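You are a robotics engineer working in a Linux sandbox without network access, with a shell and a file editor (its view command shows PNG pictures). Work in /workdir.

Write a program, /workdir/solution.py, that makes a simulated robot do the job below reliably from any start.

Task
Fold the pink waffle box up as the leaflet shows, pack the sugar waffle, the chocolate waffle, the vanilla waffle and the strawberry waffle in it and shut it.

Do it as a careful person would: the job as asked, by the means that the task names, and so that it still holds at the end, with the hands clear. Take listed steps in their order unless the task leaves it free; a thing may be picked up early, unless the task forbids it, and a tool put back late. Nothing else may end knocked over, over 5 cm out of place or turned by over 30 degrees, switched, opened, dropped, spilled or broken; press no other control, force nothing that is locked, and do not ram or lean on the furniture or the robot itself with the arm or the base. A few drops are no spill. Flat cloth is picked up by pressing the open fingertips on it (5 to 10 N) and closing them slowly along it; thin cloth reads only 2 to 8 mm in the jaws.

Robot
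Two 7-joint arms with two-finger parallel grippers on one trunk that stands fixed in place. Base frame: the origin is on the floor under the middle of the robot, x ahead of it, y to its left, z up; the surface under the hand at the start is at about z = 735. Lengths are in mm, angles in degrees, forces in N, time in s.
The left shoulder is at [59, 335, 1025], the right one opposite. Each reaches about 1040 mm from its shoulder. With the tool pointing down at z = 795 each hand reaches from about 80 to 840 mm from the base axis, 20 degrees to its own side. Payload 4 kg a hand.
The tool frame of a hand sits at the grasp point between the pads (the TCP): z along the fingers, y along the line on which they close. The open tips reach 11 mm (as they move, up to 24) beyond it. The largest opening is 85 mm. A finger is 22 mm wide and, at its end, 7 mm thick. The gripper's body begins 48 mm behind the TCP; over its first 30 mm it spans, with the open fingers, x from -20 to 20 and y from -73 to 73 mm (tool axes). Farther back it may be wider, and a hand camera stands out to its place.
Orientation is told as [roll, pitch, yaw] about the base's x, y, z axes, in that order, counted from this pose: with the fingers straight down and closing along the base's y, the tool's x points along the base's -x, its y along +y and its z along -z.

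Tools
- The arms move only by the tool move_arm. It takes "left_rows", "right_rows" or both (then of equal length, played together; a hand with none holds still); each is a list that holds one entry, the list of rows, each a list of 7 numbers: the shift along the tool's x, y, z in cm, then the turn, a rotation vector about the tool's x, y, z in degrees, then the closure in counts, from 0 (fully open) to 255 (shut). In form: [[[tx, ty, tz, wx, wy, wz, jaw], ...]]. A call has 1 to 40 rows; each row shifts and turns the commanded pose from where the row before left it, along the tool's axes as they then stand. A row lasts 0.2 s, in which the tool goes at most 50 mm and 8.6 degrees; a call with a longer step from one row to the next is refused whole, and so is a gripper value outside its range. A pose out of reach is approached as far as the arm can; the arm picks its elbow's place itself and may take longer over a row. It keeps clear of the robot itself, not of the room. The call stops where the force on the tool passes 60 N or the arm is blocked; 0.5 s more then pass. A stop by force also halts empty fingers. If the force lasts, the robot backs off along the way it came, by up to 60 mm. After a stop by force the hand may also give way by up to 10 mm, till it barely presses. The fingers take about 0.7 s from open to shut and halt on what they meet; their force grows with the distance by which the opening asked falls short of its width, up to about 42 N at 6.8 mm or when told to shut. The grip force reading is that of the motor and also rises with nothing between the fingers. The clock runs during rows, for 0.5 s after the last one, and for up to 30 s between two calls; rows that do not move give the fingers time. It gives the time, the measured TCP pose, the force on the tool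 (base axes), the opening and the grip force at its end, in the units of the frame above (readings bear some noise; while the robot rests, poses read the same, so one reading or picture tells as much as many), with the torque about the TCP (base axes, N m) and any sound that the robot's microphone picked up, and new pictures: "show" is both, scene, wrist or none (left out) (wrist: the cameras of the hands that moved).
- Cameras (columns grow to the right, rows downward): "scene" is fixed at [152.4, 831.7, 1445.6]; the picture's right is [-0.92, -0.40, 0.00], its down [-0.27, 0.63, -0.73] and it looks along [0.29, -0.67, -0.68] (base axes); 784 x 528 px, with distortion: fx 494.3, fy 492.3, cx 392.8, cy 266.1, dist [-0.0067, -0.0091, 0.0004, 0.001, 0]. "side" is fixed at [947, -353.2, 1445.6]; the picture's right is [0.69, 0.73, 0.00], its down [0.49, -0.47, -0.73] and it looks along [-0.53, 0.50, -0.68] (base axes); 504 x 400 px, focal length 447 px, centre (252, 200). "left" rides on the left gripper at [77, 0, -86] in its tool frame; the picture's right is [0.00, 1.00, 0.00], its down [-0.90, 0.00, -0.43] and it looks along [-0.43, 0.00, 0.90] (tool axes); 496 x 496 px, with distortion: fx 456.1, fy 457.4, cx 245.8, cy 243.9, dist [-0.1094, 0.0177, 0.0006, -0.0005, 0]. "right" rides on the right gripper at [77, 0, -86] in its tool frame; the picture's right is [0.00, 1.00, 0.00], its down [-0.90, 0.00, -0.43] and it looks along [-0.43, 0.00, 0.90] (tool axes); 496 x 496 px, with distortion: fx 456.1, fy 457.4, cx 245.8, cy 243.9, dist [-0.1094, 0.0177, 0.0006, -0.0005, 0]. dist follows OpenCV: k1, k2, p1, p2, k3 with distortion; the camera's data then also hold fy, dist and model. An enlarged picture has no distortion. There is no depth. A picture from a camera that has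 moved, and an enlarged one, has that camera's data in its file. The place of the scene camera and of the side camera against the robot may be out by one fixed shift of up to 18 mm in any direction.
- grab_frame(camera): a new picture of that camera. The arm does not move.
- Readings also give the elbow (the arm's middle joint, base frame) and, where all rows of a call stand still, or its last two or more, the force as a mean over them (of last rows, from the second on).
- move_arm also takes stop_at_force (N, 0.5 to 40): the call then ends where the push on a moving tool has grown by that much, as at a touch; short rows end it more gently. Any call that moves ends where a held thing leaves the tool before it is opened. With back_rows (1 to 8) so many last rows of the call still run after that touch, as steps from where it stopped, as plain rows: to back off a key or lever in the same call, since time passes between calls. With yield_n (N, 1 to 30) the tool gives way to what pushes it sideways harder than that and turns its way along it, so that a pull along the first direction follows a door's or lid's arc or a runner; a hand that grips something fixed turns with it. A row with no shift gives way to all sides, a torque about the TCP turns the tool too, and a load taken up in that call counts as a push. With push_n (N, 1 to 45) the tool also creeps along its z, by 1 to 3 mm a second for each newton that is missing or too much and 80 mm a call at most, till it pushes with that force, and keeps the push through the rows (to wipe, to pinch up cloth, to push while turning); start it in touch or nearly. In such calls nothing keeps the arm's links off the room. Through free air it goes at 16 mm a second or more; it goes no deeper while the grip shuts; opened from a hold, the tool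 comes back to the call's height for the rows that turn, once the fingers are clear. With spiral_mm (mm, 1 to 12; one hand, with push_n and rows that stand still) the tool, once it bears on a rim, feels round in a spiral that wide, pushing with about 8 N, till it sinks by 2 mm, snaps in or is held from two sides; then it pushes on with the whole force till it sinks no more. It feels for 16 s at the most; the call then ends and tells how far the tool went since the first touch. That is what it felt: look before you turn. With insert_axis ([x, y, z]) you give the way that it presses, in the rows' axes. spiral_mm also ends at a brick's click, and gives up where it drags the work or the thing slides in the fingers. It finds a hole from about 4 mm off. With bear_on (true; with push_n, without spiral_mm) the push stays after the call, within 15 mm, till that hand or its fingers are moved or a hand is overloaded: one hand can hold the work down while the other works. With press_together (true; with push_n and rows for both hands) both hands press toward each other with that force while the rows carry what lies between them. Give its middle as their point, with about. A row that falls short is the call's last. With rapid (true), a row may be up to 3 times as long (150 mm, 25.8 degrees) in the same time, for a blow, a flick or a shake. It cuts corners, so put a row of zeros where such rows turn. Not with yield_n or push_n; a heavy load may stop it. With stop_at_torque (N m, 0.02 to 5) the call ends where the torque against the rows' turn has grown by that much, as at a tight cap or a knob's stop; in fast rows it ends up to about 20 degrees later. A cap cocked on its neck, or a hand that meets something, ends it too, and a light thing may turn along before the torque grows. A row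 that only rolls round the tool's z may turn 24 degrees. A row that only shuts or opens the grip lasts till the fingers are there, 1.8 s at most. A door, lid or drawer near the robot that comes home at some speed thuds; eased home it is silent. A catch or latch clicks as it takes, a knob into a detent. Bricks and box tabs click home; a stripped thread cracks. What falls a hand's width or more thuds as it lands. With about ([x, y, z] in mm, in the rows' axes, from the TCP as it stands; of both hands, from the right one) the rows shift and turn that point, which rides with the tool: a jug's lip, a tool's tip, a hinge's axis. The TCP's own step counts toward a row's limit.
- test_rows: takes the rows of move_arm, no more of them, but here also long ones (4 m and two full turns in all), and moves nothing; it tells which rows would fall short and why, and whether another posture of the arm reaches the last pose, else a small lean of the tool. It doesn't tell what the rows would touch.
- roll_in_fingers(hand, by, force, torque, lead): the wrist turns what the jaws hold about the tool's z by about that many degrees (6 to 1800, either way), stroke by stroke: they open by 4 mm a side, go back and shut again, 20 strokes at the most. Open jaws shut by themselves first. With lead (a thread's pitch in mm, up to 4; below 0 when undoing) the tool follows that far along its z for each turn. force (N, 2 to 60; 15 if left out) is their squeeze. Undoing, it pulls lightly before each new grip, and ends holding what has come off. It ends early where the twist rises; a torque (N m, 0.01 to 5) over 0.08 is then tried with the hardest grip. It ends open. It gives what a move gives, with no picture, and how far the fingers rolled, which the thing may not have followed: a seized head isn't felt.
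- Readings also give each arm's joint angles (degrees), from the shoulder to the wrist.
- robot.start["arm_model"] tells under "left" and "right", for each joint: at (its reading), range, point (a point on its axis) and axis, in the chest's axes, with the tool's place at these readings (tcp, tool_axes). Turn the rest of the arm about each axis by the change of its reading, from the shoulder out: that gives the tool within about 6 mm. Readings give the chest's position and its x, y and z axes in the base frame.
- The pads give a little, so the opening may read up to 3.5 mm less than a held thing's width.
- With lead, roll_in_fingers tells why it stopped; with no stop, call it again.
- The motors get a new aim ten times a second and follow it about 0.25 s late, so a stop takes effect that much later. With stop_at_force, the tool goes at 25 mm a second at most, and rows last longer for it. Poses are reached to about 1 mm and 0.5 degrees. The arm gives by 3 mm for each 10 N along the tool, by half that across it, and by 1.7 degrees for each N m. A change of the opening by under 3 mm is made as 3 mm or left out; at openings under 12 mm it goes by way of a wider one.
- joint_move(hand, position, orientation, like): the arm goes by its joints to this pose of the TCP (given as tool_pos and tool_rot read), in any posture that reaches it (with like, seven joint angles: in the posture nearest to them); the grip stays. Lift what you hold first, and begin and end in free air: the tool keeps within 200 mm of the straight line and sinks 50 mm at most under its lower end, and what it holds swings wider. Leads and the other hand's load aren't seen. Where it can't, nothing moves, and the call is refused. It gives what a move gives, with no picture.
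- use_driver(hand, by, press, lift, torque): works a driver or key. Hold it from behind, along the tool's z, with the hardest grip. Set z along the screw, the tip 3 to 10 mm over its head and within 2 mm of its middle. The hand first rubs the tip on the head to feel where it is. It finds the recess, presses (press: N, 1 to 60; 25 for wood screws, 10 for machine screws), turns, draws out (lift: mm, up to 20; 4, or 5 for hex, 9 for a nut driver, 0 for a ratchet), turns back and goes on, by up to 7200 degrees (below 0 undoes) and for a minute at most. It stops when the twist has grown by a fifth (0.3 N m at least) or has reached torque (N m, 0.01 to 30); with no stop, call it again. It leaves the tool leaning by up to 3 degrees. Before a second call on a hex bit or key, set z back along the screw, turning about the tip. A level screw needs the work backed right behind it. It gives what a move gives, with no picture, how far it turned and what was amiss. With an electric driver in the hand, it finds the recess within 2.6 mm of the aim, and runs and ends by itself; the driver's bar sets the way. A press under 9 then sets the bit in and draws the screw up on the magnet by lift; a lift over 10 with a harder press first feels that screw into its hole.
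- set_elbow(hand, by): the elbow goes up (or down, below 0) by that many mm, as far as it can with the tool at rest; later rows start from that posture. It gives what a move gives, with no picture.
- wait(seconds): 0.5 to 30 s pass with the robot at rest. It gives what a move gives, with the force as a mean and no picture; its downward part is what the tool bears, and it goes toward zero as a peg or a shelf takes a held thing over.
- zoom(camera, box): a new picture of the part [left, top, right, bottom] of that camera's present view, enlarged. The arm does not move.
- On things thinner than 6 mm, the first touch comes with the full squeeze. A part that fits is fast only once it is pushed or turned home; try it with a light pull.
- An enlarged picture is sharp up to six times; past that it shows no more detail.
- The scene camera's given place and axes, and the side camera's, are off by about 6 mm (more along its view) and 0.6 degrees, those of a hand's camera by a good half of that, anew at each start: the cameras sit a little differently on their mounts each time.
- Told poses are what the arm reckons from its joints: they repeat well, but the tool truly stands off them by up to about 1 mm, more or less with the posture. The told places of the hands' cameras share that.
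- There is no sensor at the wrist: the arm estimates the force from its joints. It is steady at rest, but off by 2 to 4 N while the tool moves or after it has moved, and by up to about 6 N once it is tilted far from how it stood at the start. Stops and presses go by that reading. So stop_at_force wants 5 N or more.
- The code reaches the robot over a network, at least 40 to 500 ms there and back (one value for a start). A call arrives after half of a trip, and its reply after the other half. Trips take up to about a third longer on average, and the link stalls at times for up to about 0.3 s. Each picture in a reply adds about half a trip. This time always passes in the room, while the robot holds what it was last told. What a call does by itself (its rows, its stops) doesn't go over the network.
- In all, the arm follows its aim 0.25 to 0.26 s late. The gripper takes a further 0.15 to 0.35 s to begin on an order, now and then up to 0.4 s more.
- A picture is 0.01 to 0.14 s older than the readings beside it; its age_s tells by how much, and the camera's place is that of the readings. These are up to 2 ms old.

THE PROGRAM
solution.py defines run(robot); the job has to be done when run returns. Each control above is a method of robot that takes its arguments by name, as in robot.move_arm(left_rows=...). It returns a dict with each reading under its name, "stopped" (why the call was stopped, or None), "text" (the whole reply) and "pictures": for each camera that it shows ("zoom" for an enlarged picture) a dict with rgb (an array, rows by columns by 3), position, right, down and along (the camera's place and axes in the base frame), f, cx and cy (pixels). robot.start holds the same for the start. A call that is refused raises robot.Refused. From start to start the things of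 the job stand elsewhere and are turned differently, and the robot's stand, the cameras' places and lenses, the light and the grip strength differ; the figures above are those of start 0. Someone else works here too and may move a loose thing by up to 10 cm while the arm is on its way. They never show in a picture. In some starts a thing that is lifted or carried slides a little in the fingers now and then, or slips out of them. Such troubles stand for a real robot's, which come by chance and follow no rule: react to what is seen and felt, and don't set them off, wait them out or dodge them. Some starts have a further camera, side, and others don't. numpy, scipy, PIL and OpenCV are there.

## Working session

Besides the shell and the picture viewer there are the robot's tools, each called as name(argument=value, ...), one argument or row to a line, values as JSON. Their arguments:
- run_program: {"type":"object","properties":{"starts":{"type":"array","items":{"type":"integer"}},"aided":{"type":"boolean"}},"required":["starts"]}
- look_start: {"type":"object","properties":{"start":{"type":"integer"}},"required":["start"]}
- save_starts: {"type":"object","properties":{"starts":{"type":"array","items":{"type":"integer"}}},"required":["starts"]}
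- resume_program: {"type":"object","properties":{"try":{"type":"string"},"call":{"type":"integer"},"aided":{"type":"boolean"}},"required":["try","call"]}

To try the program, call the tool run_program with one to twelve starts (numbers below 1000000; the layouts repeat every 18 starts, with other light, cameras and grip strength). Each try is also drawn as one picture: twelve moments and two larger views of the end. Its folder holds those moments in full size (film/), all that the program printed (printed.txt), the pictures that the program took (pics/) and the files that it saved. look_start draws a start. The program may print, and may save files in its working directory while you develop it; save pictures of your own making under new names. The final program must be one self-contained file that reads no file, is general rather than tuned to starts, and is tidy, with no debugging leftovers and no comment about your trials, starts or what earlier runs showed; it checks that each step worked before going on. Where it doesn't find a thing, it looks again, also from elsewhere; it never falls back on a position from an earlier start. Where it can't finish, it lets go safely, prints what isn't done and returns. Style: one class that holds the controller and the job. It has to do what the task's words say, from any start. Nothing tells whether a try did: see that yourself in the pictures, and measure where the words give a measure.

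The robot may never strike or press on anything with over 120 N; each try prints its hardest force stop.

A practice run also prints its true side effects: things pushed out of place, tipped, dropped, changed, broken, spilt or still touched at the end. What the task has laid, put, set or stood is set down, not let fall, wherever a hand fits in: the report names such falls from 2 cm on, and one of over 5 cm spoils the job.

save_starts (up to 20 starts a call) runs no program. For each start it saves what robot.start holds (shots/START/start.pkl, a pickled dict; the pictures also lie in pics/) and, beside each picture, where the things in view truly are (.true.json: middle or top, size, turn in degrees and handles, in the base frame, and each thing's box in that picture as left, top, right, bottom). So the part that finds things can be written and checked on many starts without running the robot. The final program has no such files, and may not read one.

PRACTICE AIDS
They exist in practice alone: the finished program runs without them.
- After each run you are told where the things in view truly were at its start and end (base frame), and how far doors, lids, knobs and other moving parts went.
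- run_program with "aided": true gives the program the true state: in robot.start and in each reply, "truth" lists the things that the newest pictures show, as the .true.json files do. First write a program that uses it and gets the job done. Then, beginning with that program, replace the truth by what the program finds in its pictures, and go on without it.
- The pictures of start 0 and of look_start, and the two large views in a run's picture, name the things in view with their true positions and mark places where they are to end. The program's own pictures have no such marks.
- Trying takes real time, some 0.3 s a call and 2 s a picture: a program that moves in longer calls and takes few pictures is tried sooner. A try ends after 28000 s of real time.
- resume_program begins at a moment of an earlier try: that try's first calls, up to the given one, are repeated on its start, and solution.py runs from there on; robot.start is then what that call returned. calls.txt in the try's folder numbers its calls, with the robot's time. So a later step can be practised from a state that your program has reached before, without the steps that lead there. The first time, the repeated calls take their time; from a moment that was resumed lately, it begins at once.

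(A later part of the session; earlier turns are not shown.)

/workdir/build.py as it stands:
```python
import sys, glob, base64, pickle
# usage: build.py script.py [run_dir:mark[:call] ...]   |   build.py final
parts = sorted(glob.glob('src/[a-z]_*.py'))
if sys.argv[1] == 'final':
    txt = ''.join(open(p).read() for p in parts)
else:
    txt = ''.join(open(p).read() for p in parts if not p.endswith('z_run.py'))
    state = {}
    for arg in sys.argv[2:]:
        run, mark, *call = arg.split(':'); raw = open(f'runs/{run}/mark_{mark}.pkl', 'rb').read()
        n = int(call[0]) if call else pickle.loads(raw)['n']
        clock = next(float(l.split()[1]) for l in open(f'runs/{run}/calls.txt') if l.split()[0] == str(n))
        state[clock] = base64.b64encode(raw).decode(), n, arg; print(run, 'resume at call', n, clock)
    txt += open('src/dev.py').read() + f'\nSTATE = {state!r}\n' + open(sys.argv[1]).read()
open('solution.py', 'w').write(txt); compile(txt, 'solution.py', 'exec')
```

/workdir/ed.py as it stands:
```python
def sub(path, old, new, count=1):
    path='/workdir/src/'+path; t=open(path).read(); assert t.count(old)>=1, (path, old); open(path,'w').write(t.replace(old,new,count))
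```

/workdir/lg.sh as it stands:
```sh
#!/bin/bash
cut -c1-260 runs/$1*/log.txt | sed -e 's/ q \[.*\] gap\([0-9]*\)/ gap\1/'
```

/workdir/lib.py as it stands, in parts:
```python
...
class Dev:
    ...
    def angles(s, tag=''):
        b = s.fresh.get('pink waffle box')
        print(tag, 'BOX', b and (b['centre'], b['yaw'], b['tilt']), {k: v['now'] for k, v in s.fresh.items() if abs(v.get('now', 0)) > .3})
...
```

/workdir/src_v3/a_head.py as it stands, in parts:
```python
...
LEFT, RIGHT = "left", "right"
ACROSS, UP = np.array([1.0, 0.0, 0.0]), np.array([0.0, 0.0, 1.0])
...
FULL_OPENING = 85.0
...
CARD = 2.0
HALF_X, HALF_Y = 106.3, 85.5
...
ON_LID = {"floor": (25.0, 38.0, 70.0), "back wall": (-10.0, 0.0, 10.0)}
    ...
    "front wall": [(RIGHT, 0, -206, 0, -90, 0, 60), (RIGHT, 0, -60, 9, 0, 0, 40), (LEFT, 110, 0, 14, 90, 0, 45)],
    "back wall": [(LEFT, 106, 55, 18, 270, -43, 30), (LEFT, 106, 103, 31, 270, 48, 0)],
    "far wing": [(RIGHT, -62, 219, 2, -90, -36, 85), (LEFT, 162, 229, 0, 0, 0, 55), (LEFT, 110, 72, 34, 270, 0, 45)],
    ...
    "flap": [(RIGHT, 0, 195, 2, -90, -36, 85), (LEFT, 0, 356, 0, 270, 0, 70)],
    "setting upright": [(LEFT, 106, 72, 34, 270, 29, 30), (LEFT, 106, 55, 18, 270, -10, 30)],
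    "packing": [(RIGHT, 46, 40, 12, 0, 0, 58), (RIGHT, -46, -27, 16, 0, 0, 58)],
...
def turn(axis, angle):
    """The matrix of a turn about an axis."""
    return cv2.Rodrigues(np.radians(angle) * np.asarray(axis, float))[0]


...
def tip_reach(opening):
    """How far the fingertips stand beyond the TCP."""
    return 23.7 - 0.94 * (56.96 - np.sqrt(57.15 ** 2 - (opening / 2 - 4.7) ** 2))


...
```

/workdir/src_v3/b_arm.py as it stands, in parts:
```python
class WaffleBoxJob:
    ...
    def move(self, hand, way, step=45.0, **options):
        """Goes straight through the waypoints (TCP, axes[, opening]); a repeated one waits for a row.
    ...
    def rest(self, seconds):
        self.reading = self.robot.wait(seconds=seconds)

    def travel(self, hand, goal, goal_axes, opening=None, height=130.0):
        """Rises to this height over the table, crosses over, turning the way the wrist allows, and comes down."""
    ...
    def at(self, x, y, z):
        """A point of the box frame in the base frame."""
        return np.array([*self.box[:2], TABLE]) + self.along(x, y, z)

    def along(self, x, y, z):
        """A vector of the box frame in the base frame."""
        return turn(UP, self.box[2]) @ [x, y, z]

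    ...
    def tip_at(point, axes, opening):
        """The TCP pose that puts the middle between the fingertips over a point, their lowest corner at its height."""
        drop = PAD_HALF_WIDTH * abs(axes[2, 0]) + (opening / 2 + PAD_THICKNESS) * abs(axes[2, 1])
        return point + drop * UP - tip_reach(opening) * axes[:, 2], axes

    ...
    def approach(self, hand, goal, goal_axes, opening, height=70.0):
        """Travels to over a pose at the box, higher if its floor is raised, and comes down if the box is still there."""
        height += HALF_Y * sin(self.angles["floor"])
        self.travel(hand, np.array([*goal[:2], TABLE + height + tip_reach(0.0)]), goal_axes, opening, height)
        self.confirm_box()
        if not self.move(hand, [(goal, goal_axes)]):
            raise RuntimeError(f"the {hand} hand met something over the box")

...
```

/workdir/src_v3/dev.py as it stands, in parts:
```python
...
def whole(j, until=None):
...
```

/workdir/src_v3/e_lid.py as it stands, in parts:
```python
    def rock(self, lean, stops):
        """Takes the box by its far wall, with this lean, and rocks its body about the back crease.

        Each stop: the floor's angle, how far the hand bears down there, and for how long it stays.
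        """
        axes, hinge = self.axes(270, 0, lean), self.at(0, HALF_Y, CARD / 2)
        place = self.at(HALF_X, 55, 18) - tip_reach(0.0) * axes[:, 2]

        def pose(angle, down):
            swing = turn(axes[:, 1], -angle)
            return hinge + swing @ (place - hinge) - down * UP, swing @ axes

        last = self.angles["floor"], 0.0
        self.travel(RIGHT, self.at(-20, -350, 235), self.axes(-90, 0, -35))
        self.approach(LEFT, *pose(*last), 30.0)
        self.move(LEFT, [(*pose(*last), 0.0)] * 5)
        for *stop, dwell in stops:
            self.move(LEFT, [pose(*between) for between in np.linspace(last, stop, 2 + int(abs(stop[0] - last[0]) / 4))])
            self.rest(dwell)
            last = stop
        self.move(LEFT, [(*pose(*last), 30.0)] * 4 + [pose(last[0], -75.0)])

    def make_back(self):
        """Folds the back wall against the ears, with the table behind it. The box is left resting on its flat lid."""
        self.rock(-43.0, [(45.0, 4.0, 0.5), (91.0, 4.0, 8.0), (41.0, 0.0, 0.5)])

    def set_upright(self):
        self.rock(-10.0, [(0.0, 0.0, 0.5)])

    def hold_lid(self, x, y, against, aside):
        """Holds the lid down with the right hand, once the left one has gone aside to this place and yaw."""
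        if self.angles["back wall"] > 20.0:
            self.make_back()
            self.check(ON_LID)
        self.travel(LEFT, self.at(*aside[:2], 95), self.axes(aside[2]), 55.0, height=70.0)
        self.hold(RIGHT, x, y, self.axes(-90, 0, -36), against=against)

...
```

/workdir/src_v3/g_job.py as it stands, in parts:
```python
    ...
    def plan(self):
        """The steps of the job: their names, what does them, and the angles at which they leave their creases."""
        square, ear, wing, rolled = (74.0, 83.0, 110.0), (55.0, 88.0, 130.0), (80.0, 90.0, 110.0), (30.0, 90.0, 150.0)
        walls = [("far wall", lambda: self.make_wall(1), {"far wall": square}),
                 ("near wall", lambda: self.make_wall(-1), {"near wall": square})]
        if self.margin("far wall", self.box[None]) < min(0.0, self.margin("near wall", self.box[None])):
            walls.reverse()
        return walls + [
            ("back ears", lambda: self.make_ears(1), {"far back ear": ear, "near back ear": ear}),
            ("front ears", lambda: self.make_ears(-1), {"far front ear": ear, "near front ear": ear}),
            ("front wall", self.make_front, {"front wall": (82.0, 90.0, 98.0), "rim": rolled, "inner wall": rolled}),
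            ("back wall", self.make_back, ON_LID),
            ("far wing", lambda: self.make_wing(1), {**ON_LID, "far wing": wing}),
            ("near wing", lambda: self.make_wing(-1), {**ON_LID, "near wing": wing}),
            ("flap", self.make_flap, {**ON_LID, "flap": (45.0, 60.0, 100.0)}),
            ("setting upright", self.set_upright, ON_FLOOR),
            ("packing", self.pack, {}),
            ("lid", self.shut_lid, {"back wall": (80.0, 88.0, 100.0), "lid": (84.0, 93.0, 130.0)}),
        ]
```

```bash
cd /workdir && for s in 2016 2017 2019 2020 2021 2022 2023 2024; do ./lg.sh 056_start$s | awk '/STEP back wall/,/MARK back wall/' | grep " l tip" | sed -n '5p' | cut -c1-130; done
```

```text
#188 324s l tip [106.9 101.4  31.5] lag [-0.7  0.9 -4.2] att [-90   0  48] F [2.1 0.8 7.8] w2.4 g36.6 gap644 
#185 342s l tip [107.7 101.3  32.2] lag [-1.2  1.7 -5. ] att [-90   0  48] F [ 1.6 -3.4  8.7] w2.4 g31.2 gap646 
#201 361s l tip [107.5 101.5  30.9] lag [-1.   0.9 -3.6] att [-90   0  48] F [1.2 2.4 2.3] w2.3 g22.8 gap589 
#186 320s l tip [108.3 100.8  32.5] lag [-1.8  1.8 -5.3] att [-90   0  48] F [-1.  -2.9 11.3] w2.3 g30.9 gap646 
#202 329s l tip [107.2 101.5  32.3] lag [-1.   1.  -5.1] att [-90   0  48] F [-0.4  0.2  7.1] w2.5 g27.8 gap628 
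#187 402s l tip [106.6 102.3  32.7] lag [-0.6  0.4 -5.4] att [-90   0  48] F [-0.8 -1.5 10.5] w2.4 g26.0 gap627 
#186 315s l tip [107.4 102.4  34.5] lag [-0.7  0.3 -7.2] att [-90   0  48] F [-2.5  0.2 13.2] w2.3 g22.4 gap647 
#185 344s l tip [106.8 101.   31.6] lag [-0.8  1.2 -4.2] att [-90   0  49] F [-2.8 -0.6  4.6] w2.5 g22.2 gap621 
```

```bash
cd /workdir && grep -E "^==|STEP|PRINT|HEARD" runs/056_start2018/log.txt | awk '/STEP far wing/,/STEP packing/' | grep -E "floor=|STEP|PRINT|HEARD" | cut -c1-180; for f in runs/0[3-5]*/log.txt; do grep " l tip" $f | grep -oE "w2\.[0-9] g[0-9.]+" | sed 's/.*g//' | sort -n | tail -1; done | sort -n | tr '\n' ' '
```

```text
STEP far wing box [486.2  75.2  -0.4] margin [20.9]
== #236 far wing ok=True box [486.2  75.4  -0.3] err [-1.8 -0.1 -0.3] len 3705 wood [0 0 0 0] floor=29/28.7 rim=89/83.8 iwa=90/95.3 bwa=0/? fwi=87/89.0 cpu1.3
STEP near wing box [486.2  75.4  -0.3] margin [20.1]
== #263 near wing ok=True box [486.6  75.8  -0.4] err [-1.4  0.3 -0.4] len 4080 wood [0 0 0 0] floor=28/27.9 rim=89/83.8 iwa=90/95.3 bwa=0/? nwi=92/91.7 cpu1.3
STEP flap box [486.6  75.8  -0.4] margin [21.6]
== #290 flap ok=True box [487.2  76.   -0.2] err [-1.2  0.8 -0. ] len 3765 wood [0 0 0 0] floor=0/0.0 rim=89/83.8 iwa=90/95.3 bwa=30/29.5 flap=58/59.5 cpu1.2
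STEP flap box [487.2  76.   -0.2] margin [21.8]
== #311 flap ok=True box [485.6  75.8  -0.2] err [-1.4 -0.7 -0.2] len 4180 wood [1 0 0 0] floor=39/39.2 rim=89/83.8 iwa=90/95.3 bwa=0/? cpu1.0
== #339 flap ok=True box [485.8  76.   -0.2] err [-1.2 -0.5 -0.2] len 4145 wood [0 0 0 0] floor=39/38.3 rim=89/83.8 iwa=90/95.3 bwa=0/? flap=71/71.5 cpu1.3
STEP setting upright box [485.8  76.   -0.2] margin [21.3]
== #356 setting upright ok=True box [486.2  77.8   0.1] err [-1.2  1.2 -0.1] len 3650 wood [1 0 0 0] floor=0/0.0 rim=89/83.8 iwa=90/95.3 bwa=35/35.0 cpu1.0
STEP packing box [486.2  77.8   0.1] margin [22.8]
14.5 15.7 16.4 16.6 17.0 17.2 17.2 17.3 17.7 17.9 18.0 18.2 18.4 18.5 18.5 19.7 19.7 19.8 20.5 20.6 22.0 22.5 22.8 23.6 25.6 26.5 26.9 27.5 28.1 28.3 28.7 28.9 29.3 29.6 29.7 29.7 29.9 31.2 31.5 31.6 32.1 34.5 35.3 35.4 35.6 35.6 36.3 37.4 38.2 38.4 38.6 39.0 39.0 39.2 39.3 39.3 
```

```bash
cd /workdir && for f in runs/0[4-5]*/log.txt; do echo $(grep " l tip" $f | grep -oE "w2\.[0-9] g[0-9.]+" | sed 's/.*g//' | sort -n | tail -1) $f; done | grep "^[0-9]" | sort -n | head -6; python3 - <<'E'
from ed import sub
t=open('src/e_lid.py').read()
i=t.index('    def hold_lid')
new='''    def rock(self, lean, stops):
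        """Takes the box by its far wall, with this lean, and rocks its body about the back crease.

        Each stop: the floor's angle, how far the hand goes on toward the lid and down, and how long it stays.
        """
        axes, hinge = self.axes(270, 0, lean), self.at(0, HALF_Y, CARD / 2)
        place = self.at(HALF_X, 60, 20) - tip_reach(0.0) * axes[:, 2]

        def pose(angle, on=0.0, down=0.0):
            swing = turn(axes[:, 1], -angle)
            return hinge + swing @ (place - hinge) + self.along(0, on, -down), swing @ axes

        last = self.angles["floor"], 0.0, 0.0
        self.travel(RIGHT, self.at(-20, -350, 235), self.axes(-90, 0, -35))
        self.approach(LEFT, *pose(*last), 30.0)
        self.move(LEFT, [(*pose(*last), 0.0)] * 5)
        for *stop, dwell in stops:
            self.move(LEFT, [pose(*between) for between in np.linspace(last, stop, 12)])
            self.rest(dwell)
            last = stop
        self.move(LEFT, [(*pose(*last), 30.0)] * 4 + [pose(*last[:2], -75.0)])

    def make_back(self):
        """Folds the back wall against the ears, with the table behind it. The box is left resting on its flat lid.

        Bearing down beyond the crease rolls the body fully over even if it has turned in the fingers.
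        """
        self.rock(-43.0, [(45.0, 0.0, 3.0, 0.5), (91.0, 12.0, 11.0, 8.0), (42.0, 12.0, 0.0, 0.5)])

    def set_upright(self):
        if self.angles["floor"] > 20.0:
            self.rock(-10.0, [(0.0, 0.0, 0.0, 0.5)])

'''
open('src/e_lid.py','w').write(new+t[i:])
sub('g_job.py','{**ON_LID,','{**resting,',3)
sub('g_job.py','''        walls = [("far wall", lambda''','''        resting = {"floor": (-10.0, 38.0, 70.0), "back wall": (-10.0, 0.0, 70.0)}
        walls = [("far wall", lambda''')
sub('a_head.py','[(LEFT, 106, 55, 18, 270, -43, 30), (LEFT, 106, 103, 31, 270, 48, 0)]','[(LEFT, 106, 60, 20, 270, -43, 30), (LEFT, 106, 117, 26, 270, 48, 0)]')
sub('a_head.py','[(LEFT, 106, 72, 34, 270, 29, 30), (LEFT, 106, 55, 18, 270, -10, 30)]','[(LEFT, 106, 78, 32, 270, 29, 30), (LEFT, 106, 60, 20, 270, -10, 30)]')
E
cat > exp_b.py <<'E'
def script(j):
    j.peeks = ('back wall',); j.watch = ('floor', 'back wall', 'lid', 'far back ear', 'far wall'); whole(j, 'back wall')
E
```

```text
14.5 runs/046_start1013/log.txt
15.7 runs/046_start1015/log.txt
16.6 runs/046_start1014/log.txt
18.2 runs/044_start112/log.txt
19.7 runs/044_start109/log.txt
19.8 runs/056_start2018/log.txt
```

```bash
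cd /workdir && python3 build.py exp_b.py 046_start1013:front_wall 046_start1016:front_wall 056_start2018:front_wall
```

```text
046_start1013 resume at call 174 295.4
046_start1016 resume at call 174 284.6
056_start2018 resume at call 173 292.3
```

resume_program(
  try="046_start1013",
  call=174,
  aided=true,
)

```text
start 1013: the program ran to its end; ended at 345 s after 37 calls; force stops 0; side effects: none; picture: runs/057_start1013/film.png
truly, at the start (base frame, mm): pink waffle box middle [349.0, 253.0, 736.0], turned -7.0 degrees; sugar waffle middle [437.0, -159.0, 749.0], turned 56.0 degrees; pink waffle box inside top [350.0, 255.0, 737.0], turned -7.0 degrees; chocolate waffle middle [376.0, -114.0, 749.0], turned 51.0 degrees; vanilla waffle middle [369.0, -251.0, 749.0], turned 53.0 degrees; strawberry waffle middle [308.0, -206.0, 749.0], turned 57.0 degrees; pink waffle box right side middle [479.0, 237.0, 736.0], turned to 0.0 degrees (shut 90.0, open 0.0); waffle tray middle [372.0, -182.0, 741.0], turned -36.0 degrees; pink waffle box right front ear middle [465.0, 126.0, 736.0], turned to -0.0 degrees (shut 90.0, open 0.0); pink waffle box right back ear middle [492.0, 345.0, 736.0], turned to 0.0 degrees (shut 90.0, open 0.0); waffle box leaflet middle [739.0, 102.0, 868.0], turned -87.0 degrees; pink waffle box front wall middle [335.0, 144.0, 736.0], turned to -0.0 degrees (shut 90.0, open 0.0); pink waffle box back wall middle [363.0, 362.0, 736.0], turned to -0.0 degrees (shut 90.0, open 0.0); pink waffle box wall top middle [332.0, 117.0, 736.0], turned to -0.0 degrees (shut 90.0, open 0.0); pink waffle box inner wall middle [329.0, 91.0, 736.0], turned to -0.0 degrees (shut 90.0, open 0.0); pink waffle box right lid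 wing middle [497.0, 455.0, 736.0], turned to 0.0 degrees (shut 90.0, open 0.0)
truly, at the end (base frame, mm): pink waffle box middle [460.0, 223.0, 779.0], turned -1.0 degrees; sugar waffle middle [437.0, -159.0, 749.0], turned 56.0 degrees; pink waffle box inside top [460.0, 225.0, 779.0], turned -1.0 degrees; chocolate waffle middle [376.0, -114.0, 749.0], turned 51.0 degrees; vanilla waffle middle [369.0, -251.0, 749.0], turned 53.0 degrees; strawberry waffle middle [308.0, -206.0, 749.0], turned 57.0 degrees; pink waffle box wall top middle [459.0, 176.0, 863.0], turned to 83.3 degrees (shut 90.0, open 0.0); pink waffle box front wall middle [459.0, 161.0, 843.0], turned to 89.5 degrees (shut 90.0, open 0.0); pink waffle box inner wall middle [459.0, 167.0, 841.0], turned to 95.8 degrees (shut 90.0, open 0.0); pink waffle box right side middle [566.0, 234.0, 800.0], turned to 89.8 degrees (shut 90.0, open 0.0); pink waffle box lid middle [462.0, 427.0, 737.0], turned to -0.9 degrees (shut 90.0, open 0.0); pink waffle box left side middle [353.0, 236.0, 800.0], turned to 89.0 degrees (shut 90.0, open 0.0); pink waffle box lid flap middle [463.0, 528.0, 736.0], turned to 0.0 degrees (shut 90.0, open 0.0); pink waffle box right back ear middle [540.0, 308.0, 758.0], turned to 85.8 degrees (shut 90.0, open 0.0); pink waffle box left back ear middle [381.0, 310.0, 758.0], turned to 85.2 degrees (shut 90.0, open 0.0); pink waffle box back wall middle [461.0, 322.0, 737.0], turned to 30.8 degrees (shut 90.0, open 0.0)
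truly, parts that move: pink waffle box right side turns from 90 (shut) to 0 (open) degrees: 0 at the start, 0 to 137.9 on the way, 89.8 at the end; pink waffle box right front ear turns from 90 (shut) to 0 (open) degrees: -0 at the start, -4.5 to 145.4 on the way, 89.6 at the end; pink waffle box right back ear turns from 90 (shut) to 0 (open) degrees: 0 at the start, -4.4 to 149.1 on the way, 85.8 at the end; pink waffle box front wall turns from 90 (shut) to 0 (open) degrees: -0 at the start, -0 to 90.8 on the way, 89.5 at the end; pink waffle box back wall turns from 90 (shut) to 0 (open) degrees: -0 at the start, -0 to 77.9 on the way, 30.8 at the end; pink waffle box wall top turns from 90 (shut) to 0 (open) degrees: -0 at the start, -0 to 99.6 on the way, 83.3 at the end; pink waffle box inner wall turns from 90 (shut) to 0 (open) degrees: -0 at the start, -0 to 107.5 on the way, 95.8 at the end; pink waffle box right lid wing turns from 90 (shut) to 0 (open) degrees: 0 at the start, 0 to 0.1 on the way, 0.1 at the end
```

```bash
cd /workdir && ./lg.sh 057 | cut -c1-210
```

```text
STEP back wall box [459.3 205.3  -0.5] margin [42.4]
#175 298s r tip [ -17.4 -343.1  225.5] lag [-2.7 -0.9  1. ] att [-90   1 -35] F [ 1.5 -0.5 -0.1] w85.0 g0.1 gap658 
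     PEEK [ 0.7 -0.6 -0.1] {'floor': 0.0, 'back wall': -0.0, 'lid': 0.0, 'far back ear': 86.4} rimz 50.0 lid [  0.9 214.7   1. ] crease [ 1.  84.7  1. ]
#178 305s l tip [106.4  59.1  76.5] lag [0.  0.5 0.4] att [-90   0 -43] F [ 1.1 -0.1  2. ] w29.7 g0.1 gap258 
     PEEK [ 0.7 -0.6 -0. ] {'floor': 0.0, 'back wall': -0.0, 'lid': 0.0, 'far back ear': 86.4, 'far wall': 89.0} rimz 50.0 lid [  0.9 214.7   1. ] crease [ 1.  84.7  1. ]
== #184 back wall ok=True box [459.5 206.2  -0.6] err [-0.5  1.6 -0.2] len 3280 wood [0 0 0 0] rim=90/83.3 iwa=90/95.8 cpu0.5
#185 307s l tip [106.4  58.6  20.1] lag [-0.3  0.3  0.4] att [-90   0 -43] F [ 1.5 -0.7  2.3] w29.7 g0.1 gap249 
     PEEK [ 0.6 -1.5  0.2] {'floor': 0.0, 'back wall': -0.0, 'lid': 0.0, 'far back ear': 86.4, 'far wall': 89.0} rimz 50.0 lid [  0.5 213.9   1. ] crease [ 0.7 83.9  1. ]
#188 310s l tip [106.   58.9  19.8] lag [0.  0.5 0.2] att [-90   0 -43] F [ 1.7 -0.7  2.2] w2.4 g14.4 gap250 
     PEEK [-0.4 -1.6 -0.2] {'floor': 0.0, 'back wall': -0.0, 'lid': -0.0, 'far back ear': 86.4, 'far wall': 89.5} rimz 50.0 lid [ -0.5 213.9   1. ] crease [-0.3 83.9  1. ]
#191 313s l tip [106.8  79.7  31.8] lag [-0.8  0.6 -2.5] att [-90   0   2] F [-0.7 -2.2  3.2] w2.4 g14.4 gap511 
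     PEEK [ 0.   3.4 -0.4] {'floor': 19.8, 'back wall': -0.2, 'lid': 0.0, 'far back ear': 86.1, 'far wall': 89.7} rimz 104.0 lid [  0.4 217.9   1. ] crease [ 0.7 88.9  1. ]
#195 318s l tip [107.6 113.2  22.3] lag [-1.6  2.7 -7. ] att [-90   0  49] F [-0.4 -4.6  8.5] w2.4 g14.7 gap659 
     PEEK [ 1.   6.4 -0.4] {'floor': 79.3, 'back wall': -1.6, 'lid': -0.1, 'far back ear': 88.9, 'far wall': 89.7} rimz 176.0 lid [  2.4 221.9   1. ] crease [ 1.6 91.9  1. ]
#199 330s l tip [106.3  90.8  31.8] lag [-0.2 -0.3  0.3] att [-90   0  -1] F [-0.7  1.4  0.6] w2.4 g14.5 gap507 
     PEEK [-1.   5.4 -0.4] {'floor': 30.2, 'back wall': 1.1, 'lid': -0.7, 'far back ear': 85.8, 'far wall': 89.8} rimz 127.0 lid [  0.4 220.9   4. ] crease [-0.3 90.8  1. ]
#203 334s l tip [106.7  90.1 106.9] lag [-0.7  0.4  1. ] att [-90   0  -1] F [-0.7  0.5 -0.1] w30.1 g0.1 gap509 
     PEEK [-0.   5.4 -0.4] {'floor': 30.2, 'back wall': 0.6, 'lid': -0.9, 'far back ear': 85.8, 'far wall': 89.8} rimz 128.0 lid [  0.4 220.9   2. ] crease [ 0.7 90.9  1. ]
#206 341s l tip [  0.8 225.3 240.7] lag [-0.8  0.3 -0.2] att [90  0 25] F [-0.5 -0.5 -1.4] w85.0 g0.0 gap658 
#207 344s r tip [   1.8 -113.5  225. ] lag [-1.9 -0.5  1.4] att [-90   1 -35] F [ 0.9 -0.2 -1. ] w85.0 g0.1 gap449 
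== #211 back wall ok=True box [459.3 212.   -0.5] err [-0.2  0.5  0.5] len 3570 wood [0 0 0 0] floor=30/30.2 rim=90/83.3 iwa=90/95.8 bwa=0/0.6 cpu0.9
@@ MARK back wall call 211 clock 344.1
```

```bash
cd /workdir && python3 - <<'E'
from ed import sub
t=open('src/e_lid.py').read()
i=t.index('    def hold_lid')
new='''    def take_body(self, lean):
        """Takes the box by its far wall, with this lean, to rock its body about the back crease.

        Gives a function for the left hand's pose, of the floor's angle and of how far the hand is raised.
        """
        axes, hinge = self.axes(270, 0, lean), self.at(0, HALF_Y, CARD / 2)
        place = self.at(HALF_X, 60, 20) - tip_reach(0.0) * axes[:, 2]

        def pose(angle, raised=0.0):
            swing = turn(axes[:, 1], -angle)
            return hinge + swing @ (place - hinge) + raised * UP, swing @ axes

        first = pose(self.angles["floor"])
        self.travel(RIGHT, self.at(-20, -350, 235), self.axes(-90, 0, -35), FULL_OPENING)
        self.approach(LEFT, *first, 30.0)
        self.move(LEFT, [(*first, 0.0)] * 5)
        return pose

    def make_back(self):
        """Folds the back wall against the ears, with the table behind it; the box is left resting on its flat lid.

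        The left hand rocks the body up and keeps the crease down, and the right one pushes the floor fully upright.
        """
        pose = self.take_body(-43.0)
        clear, home = (self.tip_at(self.at(0, y, 115), self.axes(-90, 0, -35), FULL_OPENING) for y in (-110.0, HALF_Y - 4.0))
        self.move(LEFT, [pose(*stop) for stop in np.linspace((self.angles["floor"], 0.0), (90.0, -9.0), 24)])
        self.move(RIGHT, [clear])
        self.move(RIGHT, [home], step=10.0)
        self.rest(8.0)
        self.move(RIGHT, [clear], step=20.0)
        self.move(LEFT, [pose(*stop) for stop in np.linspace((90.0, -9.0), (44.0, 0.0), 12)])
        self.move(LEFT, [(*pose(44.0), 30.0)] * 4 + [pose(44.0, 75.0)])

    def set_upright(self):
        if self.angles["floor"] > 20.0:
            pose = self.take_body(-10.0)
            self.move(LEFT, [pose(angle) for angle in np.linspace(self.angles["floor"], 0.0, 12)])
            self.move(LEFT, [(*pose(0.0), 30.0)] * 4 + [pose(0.0, 75.0)])

'''
open('src/e_lid.py','w').write(new+t[i:])
sub('a_head.py','(LEFT, 106, 117, 26, 270, 48, 0)]','(LEFT, 106, 105, 26, 270, 47, 0), (RIGHT, 0, 82, 121, -90, -35, 85)]')
E
python3 build.py exp_b.py 046_start1013:front_wall 046_start1016:front_wall 056_start2018:front_wall
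```

```text
046_start1013 resume at call 174 295.4
046_start1016 resume at call 174 284.6
056_start2018 resume at call 173 292.3
```

resume_program(
  try="046_start1013",
  call=174,
  aided=true,
)

```text
start 1013: the program ran to its end; ended at 349 s after 41 calls; force stops 0; side effects: none; picture: runs/058_start1013/film.png
truly, at the start (base frame, mm): pink waffle box middle [349.0, 253.0, 736.0], turned -7.0 degrees; sugar waffle middle [437.0, -159.0, 749.0], turned 56.0 degrees; pink waffle box inside top [350.0, 255.0, 737.0], turned -7.0 degrees; chocolate waffle middle [376.0, -114.0, 749.0], turned 51.0 degrees; vanilla waffle middle [369.0, -251.0, 749.0], turned 53.0 degrees; strawberry waffle middle [308.0, -206.0, 749.0], turned 57.0 degrees; pink waffle box right side middle [479.0, 237.0, 736.0], turned to 0.0 degrees (shut 90.0, open 0.0); waffle tray middle [372.0, -182.0, 741.0], turned -36.0 degrees; pink waffle box right front ear middle [465.0, 126.0, 736.0], turned to -0.0 degrees (shut 90.0, open 0.0); pink waffle box right back ear middle [492.0, 345.0, 736.0], turned to 0.0 degrees (shut 90.0, open 0.0); waffle box leaflet middle [739.0, 102.0, 868.0], turned -87.0 degrees; pink waffle box front wall middle [335.0, 144.0, 736.0], turned to -0.0 degrees (shut 90.0, open 0.0); pink waffle box back wall middle [363.0, 362.0, 736.0], turned to -0.0 degrees (shut 90.0, open 0.0); pink waffle box wall top middle [332.0, 117.0, 736.0], turned to -0.0 degrees (shut 90.0, open 0.0); pink waffle box inner wall middle [329.0, 91.0, 736.0], turned to -0.0 degrees (shut 90.0, open 0.0); pink waffle box right lid wing middle [497.0, 455.0, 736.0], turned to 0.0 degrees (shut 90.0, open 0.0)
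truly, at the end (base frame, mm): pink waffle box middle [460.0, 222.0, 790.0], turned 0.0 degrees; sugar waffle middle [437.0, -159.0, 749.0], turned 56.0 degrees; chocolate waffle middle [376.0, -114.0, 749.0], turned 51.0 degrees; vanilla waffle middle [369.0, -251.0, 749.0], turned 53.0 degrees; strawberry waffle middle [308.0, -206.0, 749.0], turned 57.0 degrees; pink waffle box wall top middle [460.0, 188.0, 880.0], turned to 83.3 degrees (shut 90.0, open 0.0); pink waffle box front wall middle [460.0, 170.0, 863.0], turned to 89.4 degrees (shut 90.0, open 0.0); pink waffle box inner wall middle [460.0, 175.0, 860.0], turned to 95.8 degrees (shut 90.0, open 0.0); pink waffle box right side middle [567.0, 236.0, 809.0], turned to 89.6 degrees (shut 90.0, open 0.0); pink waffle box left side middle [353.0, 237.0, 809.0], turned to 89.0 degrees (shut 90.0, open 0.0); pink waffle box lid middle [461.0, 418.0, 736.0], turned to -0.3 degrees (shut 90.0, open 0.0); pink waffle box lid flap middle [461.0, 519.0, 736.0], turned to 0.0 degrees (shut 90.0, open 0.0); pink waffle box right back ear middle [540.0, 302.0, 756.0], turned to 85.9 degrees (shut 90.0, open 0.0); pink waffle box right lid wing middle [582.0, 421.0, 736.0], turned to 0.2 degrees (shut 90.0, open 0.0); pink waffle box left back ear middle [380.0, 303.0, 756.0], turned to 85.2 degrees (shut 90.0, open 0.0); pink waffle box back wall middle [460.0, 313.0, 736.0], turned to 39.1 degrees (shut 90.0, open 0.0)
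truly, parts that move: pink waffle box right side turns from 90 (shut) to 0 (open) degrees: 0 at the start, 0 to 89.6 on the way, 89.6 at the end; pink waffle box right front ear turns from 90 (shut) to 0 (open) degrees: -0 at the start, -0 to -0 on the way, -0 at the end; pink waffle box right back ear turns from 90 (shut) to 0 (open) degrees: 0 at the start, 0 to 90.9 on the way, 85.9 at the end; pink waffle box front wall turns from 90 (shut) to 0 (open) degrees: -0 at the start, -0 to 89.5 on the way, 89.4 at the end; pink waffle box back wall turns from 90 (shut) to 0 (open) degrees: -0 at the start, -0 to 90.6 on the way, 39.1 at the end; pink waffle box wall top turns from 90 (shut) to 0 (open) degrees: -0 at the start, -0 to 83.3 on the way, 83.3 at the end; pink waffle box inner wall turns from 90 (shut) to 0 (open) degrees: -0 at the start, -0 to 95.8 on the way, 95.8 at the end; pink waffle box right lid wing turns from 90 (shut) to 0 (open) degrees: 0 at the start, 0 to 0.2 on the way, 0.2 at the end
```

resume_program(
  try="046_start1016",
  call=174,
  aided=true,
)

```text
start 1016: the program ran to its end; ended at 337 s after 41 calls; force stops 0; side effects: none; picture: runs/059_start1016/film.png
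truly, at the start (base frame, mm): pink waffle box middle [407.0, 234.0, 736.0], turned -18.0 degrees; sugar waffle middle [494.0, -220.0, 749.0], turned -43.0 degrees; pink waffle box inside top [408.0, 236.0, 737.0], turned -18.0 degrees; chocolate waffle middle [548.0, -166.0, 749.0], turned -48.0 degrees; vanilla waffle middle [413.0, -140.0, 749.0], turned -46.0 degrees; strawberry waffle middle [467.0, -85.0, 749.0], turned -42.0 degrees; pink waffle box right side middle [531.0, 193.0, 736.0], turned to 0.0 degrees (shut 90.0, open 0.0); pink waffle box right front ear middle [496.0, 87.0, 736.0], turned to -0.0 degrees (shut 90.0, open 0.0); waffle tray middle [481.0, -153.0, 741.0], turned -135.0 degrees; pink waffle box front wall middle [373.0, 130.0, 736.0], turned to -0.0 degrees (shut 90.0, open 0.0); pink waffle box right back ear middle [565.0, 297.0, 736.0], turned to 0.0 degrees (shut 90.0, open 0.0); pink waffle box wall top middle [364.0, 104.0, 736.0], turned to -0.0 degrees (shut 90.0, open 0.0); pink waffle box inner wall middle [356.0, 79.0, 736.0], turned to -0.0 degrees (shut 90.0, open 0.0); waffle box leaflet middle [787.0, 79.0, 868.0], turned -96.0 degrees; pink waffle box back wall middle [442.0, 339.0, 736.0], turned to -0.0 degrees (shut 90.0, open 0.0); pink waffle box right lid wing middle [591.0, 404.0, 736.0], turned to 0.0 degrees (shut 90.0, open 0.0)
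truly, at the end (base frame, mm): pink waffle box middle [497.0, 257.0, 790.0], turned -3.0 degrees; sugar waffle middle [494.0, -220.0, 749.0], turned -43.0 degrees; pink waffle box inside top [497.0, 259.0, 791.0], turned -3.0 degrees; chocolate waffle middle [548.0, -166.0, 749.0], turned -48.0 degrees; vanilla waffle middle [413.0, -140.0, 749.0], turned -46.0 degrees; strawberry waffle middle [467.0, -85.0, 749.0], turned -42.0 degrees; pink waffle box front wall middle [494.0, 206.0, 864.0], turned to 89.4 degrees (shut 90.0, open 0.0); pink waffle box wall top middle [495.0, 224.0, 881.0], turned to 83.9 degrees (shut 90.0, open 0.0); pink waffle box inner wall middle [495.0, 211.0, 861.0], turned to 95.2 degrees (shut 90.0, open 0.0); pink waffle box right side middle [604.0, 266.0, 809.0], turned to 89.9 degrees (shut 90.0, open 0.0); pink waffle box left side middle [392.0, 278.0, 809.0], turned to 88.9 degrees (shut 90.0, open 0.0); pink waffle box lid middle [508.0, 453.0, 736.0], turned to -0.2 degrees (shut 90.0, open 0.0); pink waffle box lid flap middle [514.0, 554.0, 736.0], turned to -0.0 degrees (shut 90.0, open 0.0); pink waffle box left back ear middle [422.0, 342.0, 756.0], turned to 85.2 degrees (shut 90.0, open 0.0); pink waffle box right back ear middle [581.0, 333.0, 756.0], turned to 86.3 degrees (shut 90.0, open 0.0); pink waffle box back wall middle [502.0, 347.0, 736.0], turned to 39.5 degrees (shut 90.0, open 0.0)
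truly, parts that move: pink waffle box right side turns from 90 (shut) to 0 (open) degrees: 0 at the start, 0 to 89.9 on the way, 89.9 at the end; pink waffle box right front ear turns from 90 (shut) to 0 (open) degrees: -0 at the start, -0 to -0 on the way, -0 at the end; pink waffle box front wall turns from 90 (shut) to 0 (open) degrees: -0 at the start, -0 to 89.4 on the way, 89.4 at the end; pink waffle box right back ear turns from 90 (shut) to 0 (open) degrees: 0 at the start, 0 to 103.5 on the way, 86.3 at the end; pink waffle box wall top turns from 90 (shut) to 0 (open) degrees: -0 at the start, -0 to 83.9 on the way, 83.9 at the end; pink waffle box inner wall turns from 90 (shut) to 0 (open) degrees: -0 at the start, -0 to 95.2 on the way, 95.2 at the end; pink waffle box back wall turns from 90 (shut) to 0 (open) degrees: -0 at the start, -0 to 91 on the way, 39.5 at the end; pink waffle box right lid wing turns from 90 (shut) to 0 (open) degrees: 0 at the start, 0 to 0.3 on the way, 0.3 at the end
```

```bash
cd /workdir && for r in 058 059; do ./lg.sh $r | tail -n +11 | cut -c1-200 | sed -e "s/ rimz.*crease/ crease/"; done
```

```text
#191 315s l tip [107.  103.6  27.4] lag [-1.1 -0.1 -9.7] att [-90   0  48] F [-4.2  2.9 17. ] w2.4 g14.7 gap648 
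     PEEK [1.5 1.3 0.6] {'floor': 90.0, 'back wall': -4.3, 'lid': -0.1, 'far back ear': 89.3, 'far wall': 89.0} crease [ 0.7 86.8  1. ]
#194 318s r tip [   0.9 -110.1  120.8] lag [-1.   0.1  0.6] att [-90   0 -35] F [ 2.  -2.  -0.6] w85.0 g0.1 gap396 
     PEEK [1.5 1.3 0.6] {'floor': 90.0, 'back wall': -3.9, 'lid': -0.1, 'far back ear': 89.3, 'far wall': 89.0} crease [ 0.7 86.8  1. ]
#197 323s r tip [  0.9  78.7 119.3] lag [-1.   2.8  2. ] att [-90   0 -35] F [ 0.6 -4.9  0.4] w85.0 g0.1 gap233 
     PEEK [-0.   2.3 -0.4] {'floor': 90.0, 'back wall': 0.6, 'lid': 0.0, 'far back ear': 90.7, 'far wall': 89.3} crease [ 0.6 87.8  1. ]
#201 334s r tip [   1.3 -110.7  120. ] lag [-1.3  0.7  1.4] att [-90   0 -35] F [ 1.1 -0.7 -1.1] w85.0 g0.0 gap398 
     PEEK [1.5 1.3 0.6] {'floor': 90.0, 'back wall': 0.5, 'lid': -0.1, 'far back ear': 90.0, 'far wall': 89.5} crease [ 0.7 86.8  1. ]
#204 338s l tip [106.1  78.7  31.8] lag [-0.2  1.   0.5] att [-90   0   1] F [-0.7  0.3 -1.4] w2.4 g14.6 gap275 
     PEEK [ 0.5 -3.7  0.6] {'floor': 45.5, 'back wall': -1.5, 'lid': -0.0, 'far back ear': 86.4, 'far wall': 89.6} crease [-0.3 81.8  2. ]
#207 341s l tip [106.4  78.9 108.1] lag [-0.5  0.7 -0. ] att [-90   0   1] F [-1.   0.4 -0.3] w30.1 g0.1 gap275 
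     PEEK [ 0.5 -3.7  0.6] {'floor': 39.2, 'back wall': -0.1, 'lid': -0.3, 'far back ear': 85.9, 'far wall': 89.6} crease [-0.3 81.8  1. ]
#210 347s l tip [  0.3 224.4 239.9] lag [-0.3  1.2  0.6] att [90  0 25] F [-0.3 -0.7 -1.3] w85.0 g0.0 gap463 
#211 349s r tip [   2.2 -114.3  225. ] lag [-2.3  0.3  1.4] att [-90   0 -35] F [ 1.2 -0.8 -1.4] w85.0 g0.0 gap448 
== #215 back wall ok=True box [459.6 202.8  -0.1] err [-0.4  0.3 -0.1] len 3450 wood [0 0 0 0] floor=39/39.2 rim=90/83.3 iwa=90/95.8 bwa=0/-0.1 cpu0.9
@@ MARK back wall call 215 clock 348.6
#191 303s l tip [107.4 104.7  28.2] lag [ -1.1  -1.  -10.5] att [-91   0  48] F [-2.7 -1.  18.2] w2.3 g39.0 gap622 
     PEEK [ 1.2 -0.3 -0. ] {'floor': 90.0, 'back wall': 0.5, 'lid': -0.1, 'far back ear': 90.0, 'far wall': 89.2} crease [ 1.2 85.2  1. ]
#194 306s r tip [   0.1 -109.7  122.1] lag [-0.2 -0.2 -0.7] att [-90   0 -35] F [ 2.7 -0.8  1.1] w85.3 g0.1 gap398 
     PEEK [ 1.2 -0.3 -0. ] {'floor': 90.0, 'back wall': 0.5, 'lid': -0.1, 'far back ear': 90.1, 'far wall': 89.2} crease [ 1.2 85.2  1. ]
#197 311s r tip [ -0.3  77.9 120.1] lag [0.2 3.5 1.2] att [-90   0 -35] F [ 0.9 -4.5  2.1] w85.7 g0.7 gap235 
     PEEK [ 1.1  0.7 -0. ] {'floor': 90.0, 'back wall': 0.9, 'lid': 0.1, 'far back ear': 99.2, 'far wall': 89.2} crease [ 1.1 86.2  1. ]
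#201 323s r tip [  -1.3 -109.7  120.3] lag [ 1.2 -0.3  1.1] att [-90   0 -35] F [ 3.4  0.3 -0.3] w85.3 g0.0 gap398 
     PEEK [ 1.2 -0.3 -0. ] {'floor': 90.0, 'back wall': 0.7, 'lid': -0.1, 'far back ear': 95.8, 'far wall': 89.6} crease [ 1.2 85.2  1. ]
#204 326s l tip [107.1  78.8  34.1] lag [-0.8  0.9 -1.8] att [-90   0   1] F [1.5 0.2 1.5] w2.3 g38.9 gap277 
     PEEK [ 1.2 -0.3 -0. ] {'floor': 44.6, 'back wall': -0.5, 'lid': -0.1, 'far back ear': 86.8, 'far wall': 89.9} crease [ 1.2 85.2  1. ]
#207 329s l tip [105.4  78.7 107. ] lag [0.9 1.1 1.1] att [-90   0   1] F [ 1.5 -0.1  1.1] w30.0 g0.1 gap276 
     PEEK [ 0.2 -0.4 -0. ] {'floor': 39.2, 'back wall': 0.3, 'lid': -0.2, 'far back ear': 86.3, 'far wall': 89.9} crease [ 0.2 85.1  1. ]
#210 335s l tip [ -0.2 225.4 239.3] lag [0.2 0.1 1.2] att [90  0 25] F [ 1.2 -1.8  1.4] w85.3 g0.1 gap464 
#211 337s r tip [  -0.7 -114.1  225.9] lag [0.6 0.1 0.6] att [-90   0 -35] F [ 2.7 -0.3 -0.5] w85.3 g0.0 gap451 
== #215 back wall ok=True box [496.3 237.   -3.1] err [-0.2 -0.7 -0.1] len 4375 wood [0 0 0 0] floor=40/39.2 rim=61/83.9 bwa=0/0.3 cpu0.9
    waffle box leaflet [696.  88.  -6.] true None
@@ MARK back wall call 215 clock 336.8
```

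```bash
cd /workdir && ls && cp -r src src_v4 && wc -l src/*.py && cat build.py && cat exp.py
```

```text
build.py
col.py
ed.py
exp.py
exp_b.py
exp_d.py
exp_g.py
fake.py
handview.py
lay.py
lg.sh
lib.py
off.py
old
p.sh
pics
rect.py
runs
shots
solution.py
solution_baseline.py
src
src_baseline
src_v2
src_v3
st_.py
start0
t1.py
t10.py
t11.py
t12.py
t13.py
t14.py
t15.py
t16.py
t17.py
t2.py
t20.py
t21.py
t22.py
t23.py
t24.py
t25.py
t26.py
t3.py
t4.py
t5.py
t6.py
t7.py
t8.py
t9.py
view
  265 src/a_head.py
  176 src/b_arm.py
  244 src/c_see.py
  175 src/d_fold.py
  138 src/dev.py
  100 src/e_lid.py
  116 src/f_pack.py
  163 src/g_job.py
   18 src/z_run.py
 1395 total
import sys, glob, base64, pickle
# usage: build.py script.py [run_dir:mark[:call] ...]   |   build.py final
parts = sorted(glob.glob('src/[a-z]_*.py'))
if sys.argv[1] == 'final':
    txt = ''.join(open(p).read() for p in parts)
else:
    txt = ''.join(open(p).read() for p in parts if not p.endswith('z_run.py'))
    state = {}
    for arg in sys.argv[2:]:
        run, mark, *call = arg.split(':'); raw = open(f'runs/{run}/mark_{mark}.pkl', 'rb').read()
        n = int(call[0]) if call else pickle.loads(raw)['n']
        clock = next(float(l.split()[1]) for l in open(f'runs/{run}/calls.txt') if l.split()[0] == str(n))
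        state[clock] = base64.b64encode(raw).decode(), n, arg; print(run, 'resume at call', n, clock)
    txt += open('src/dev.py').read() + f'\nSTATE = {state!r}\n' + open(sys.argv[1]).read()
open('solution.py', 'w').write(txt); compile(txt, 'solution.py', 'exec')
def script(j): whole(j)
```

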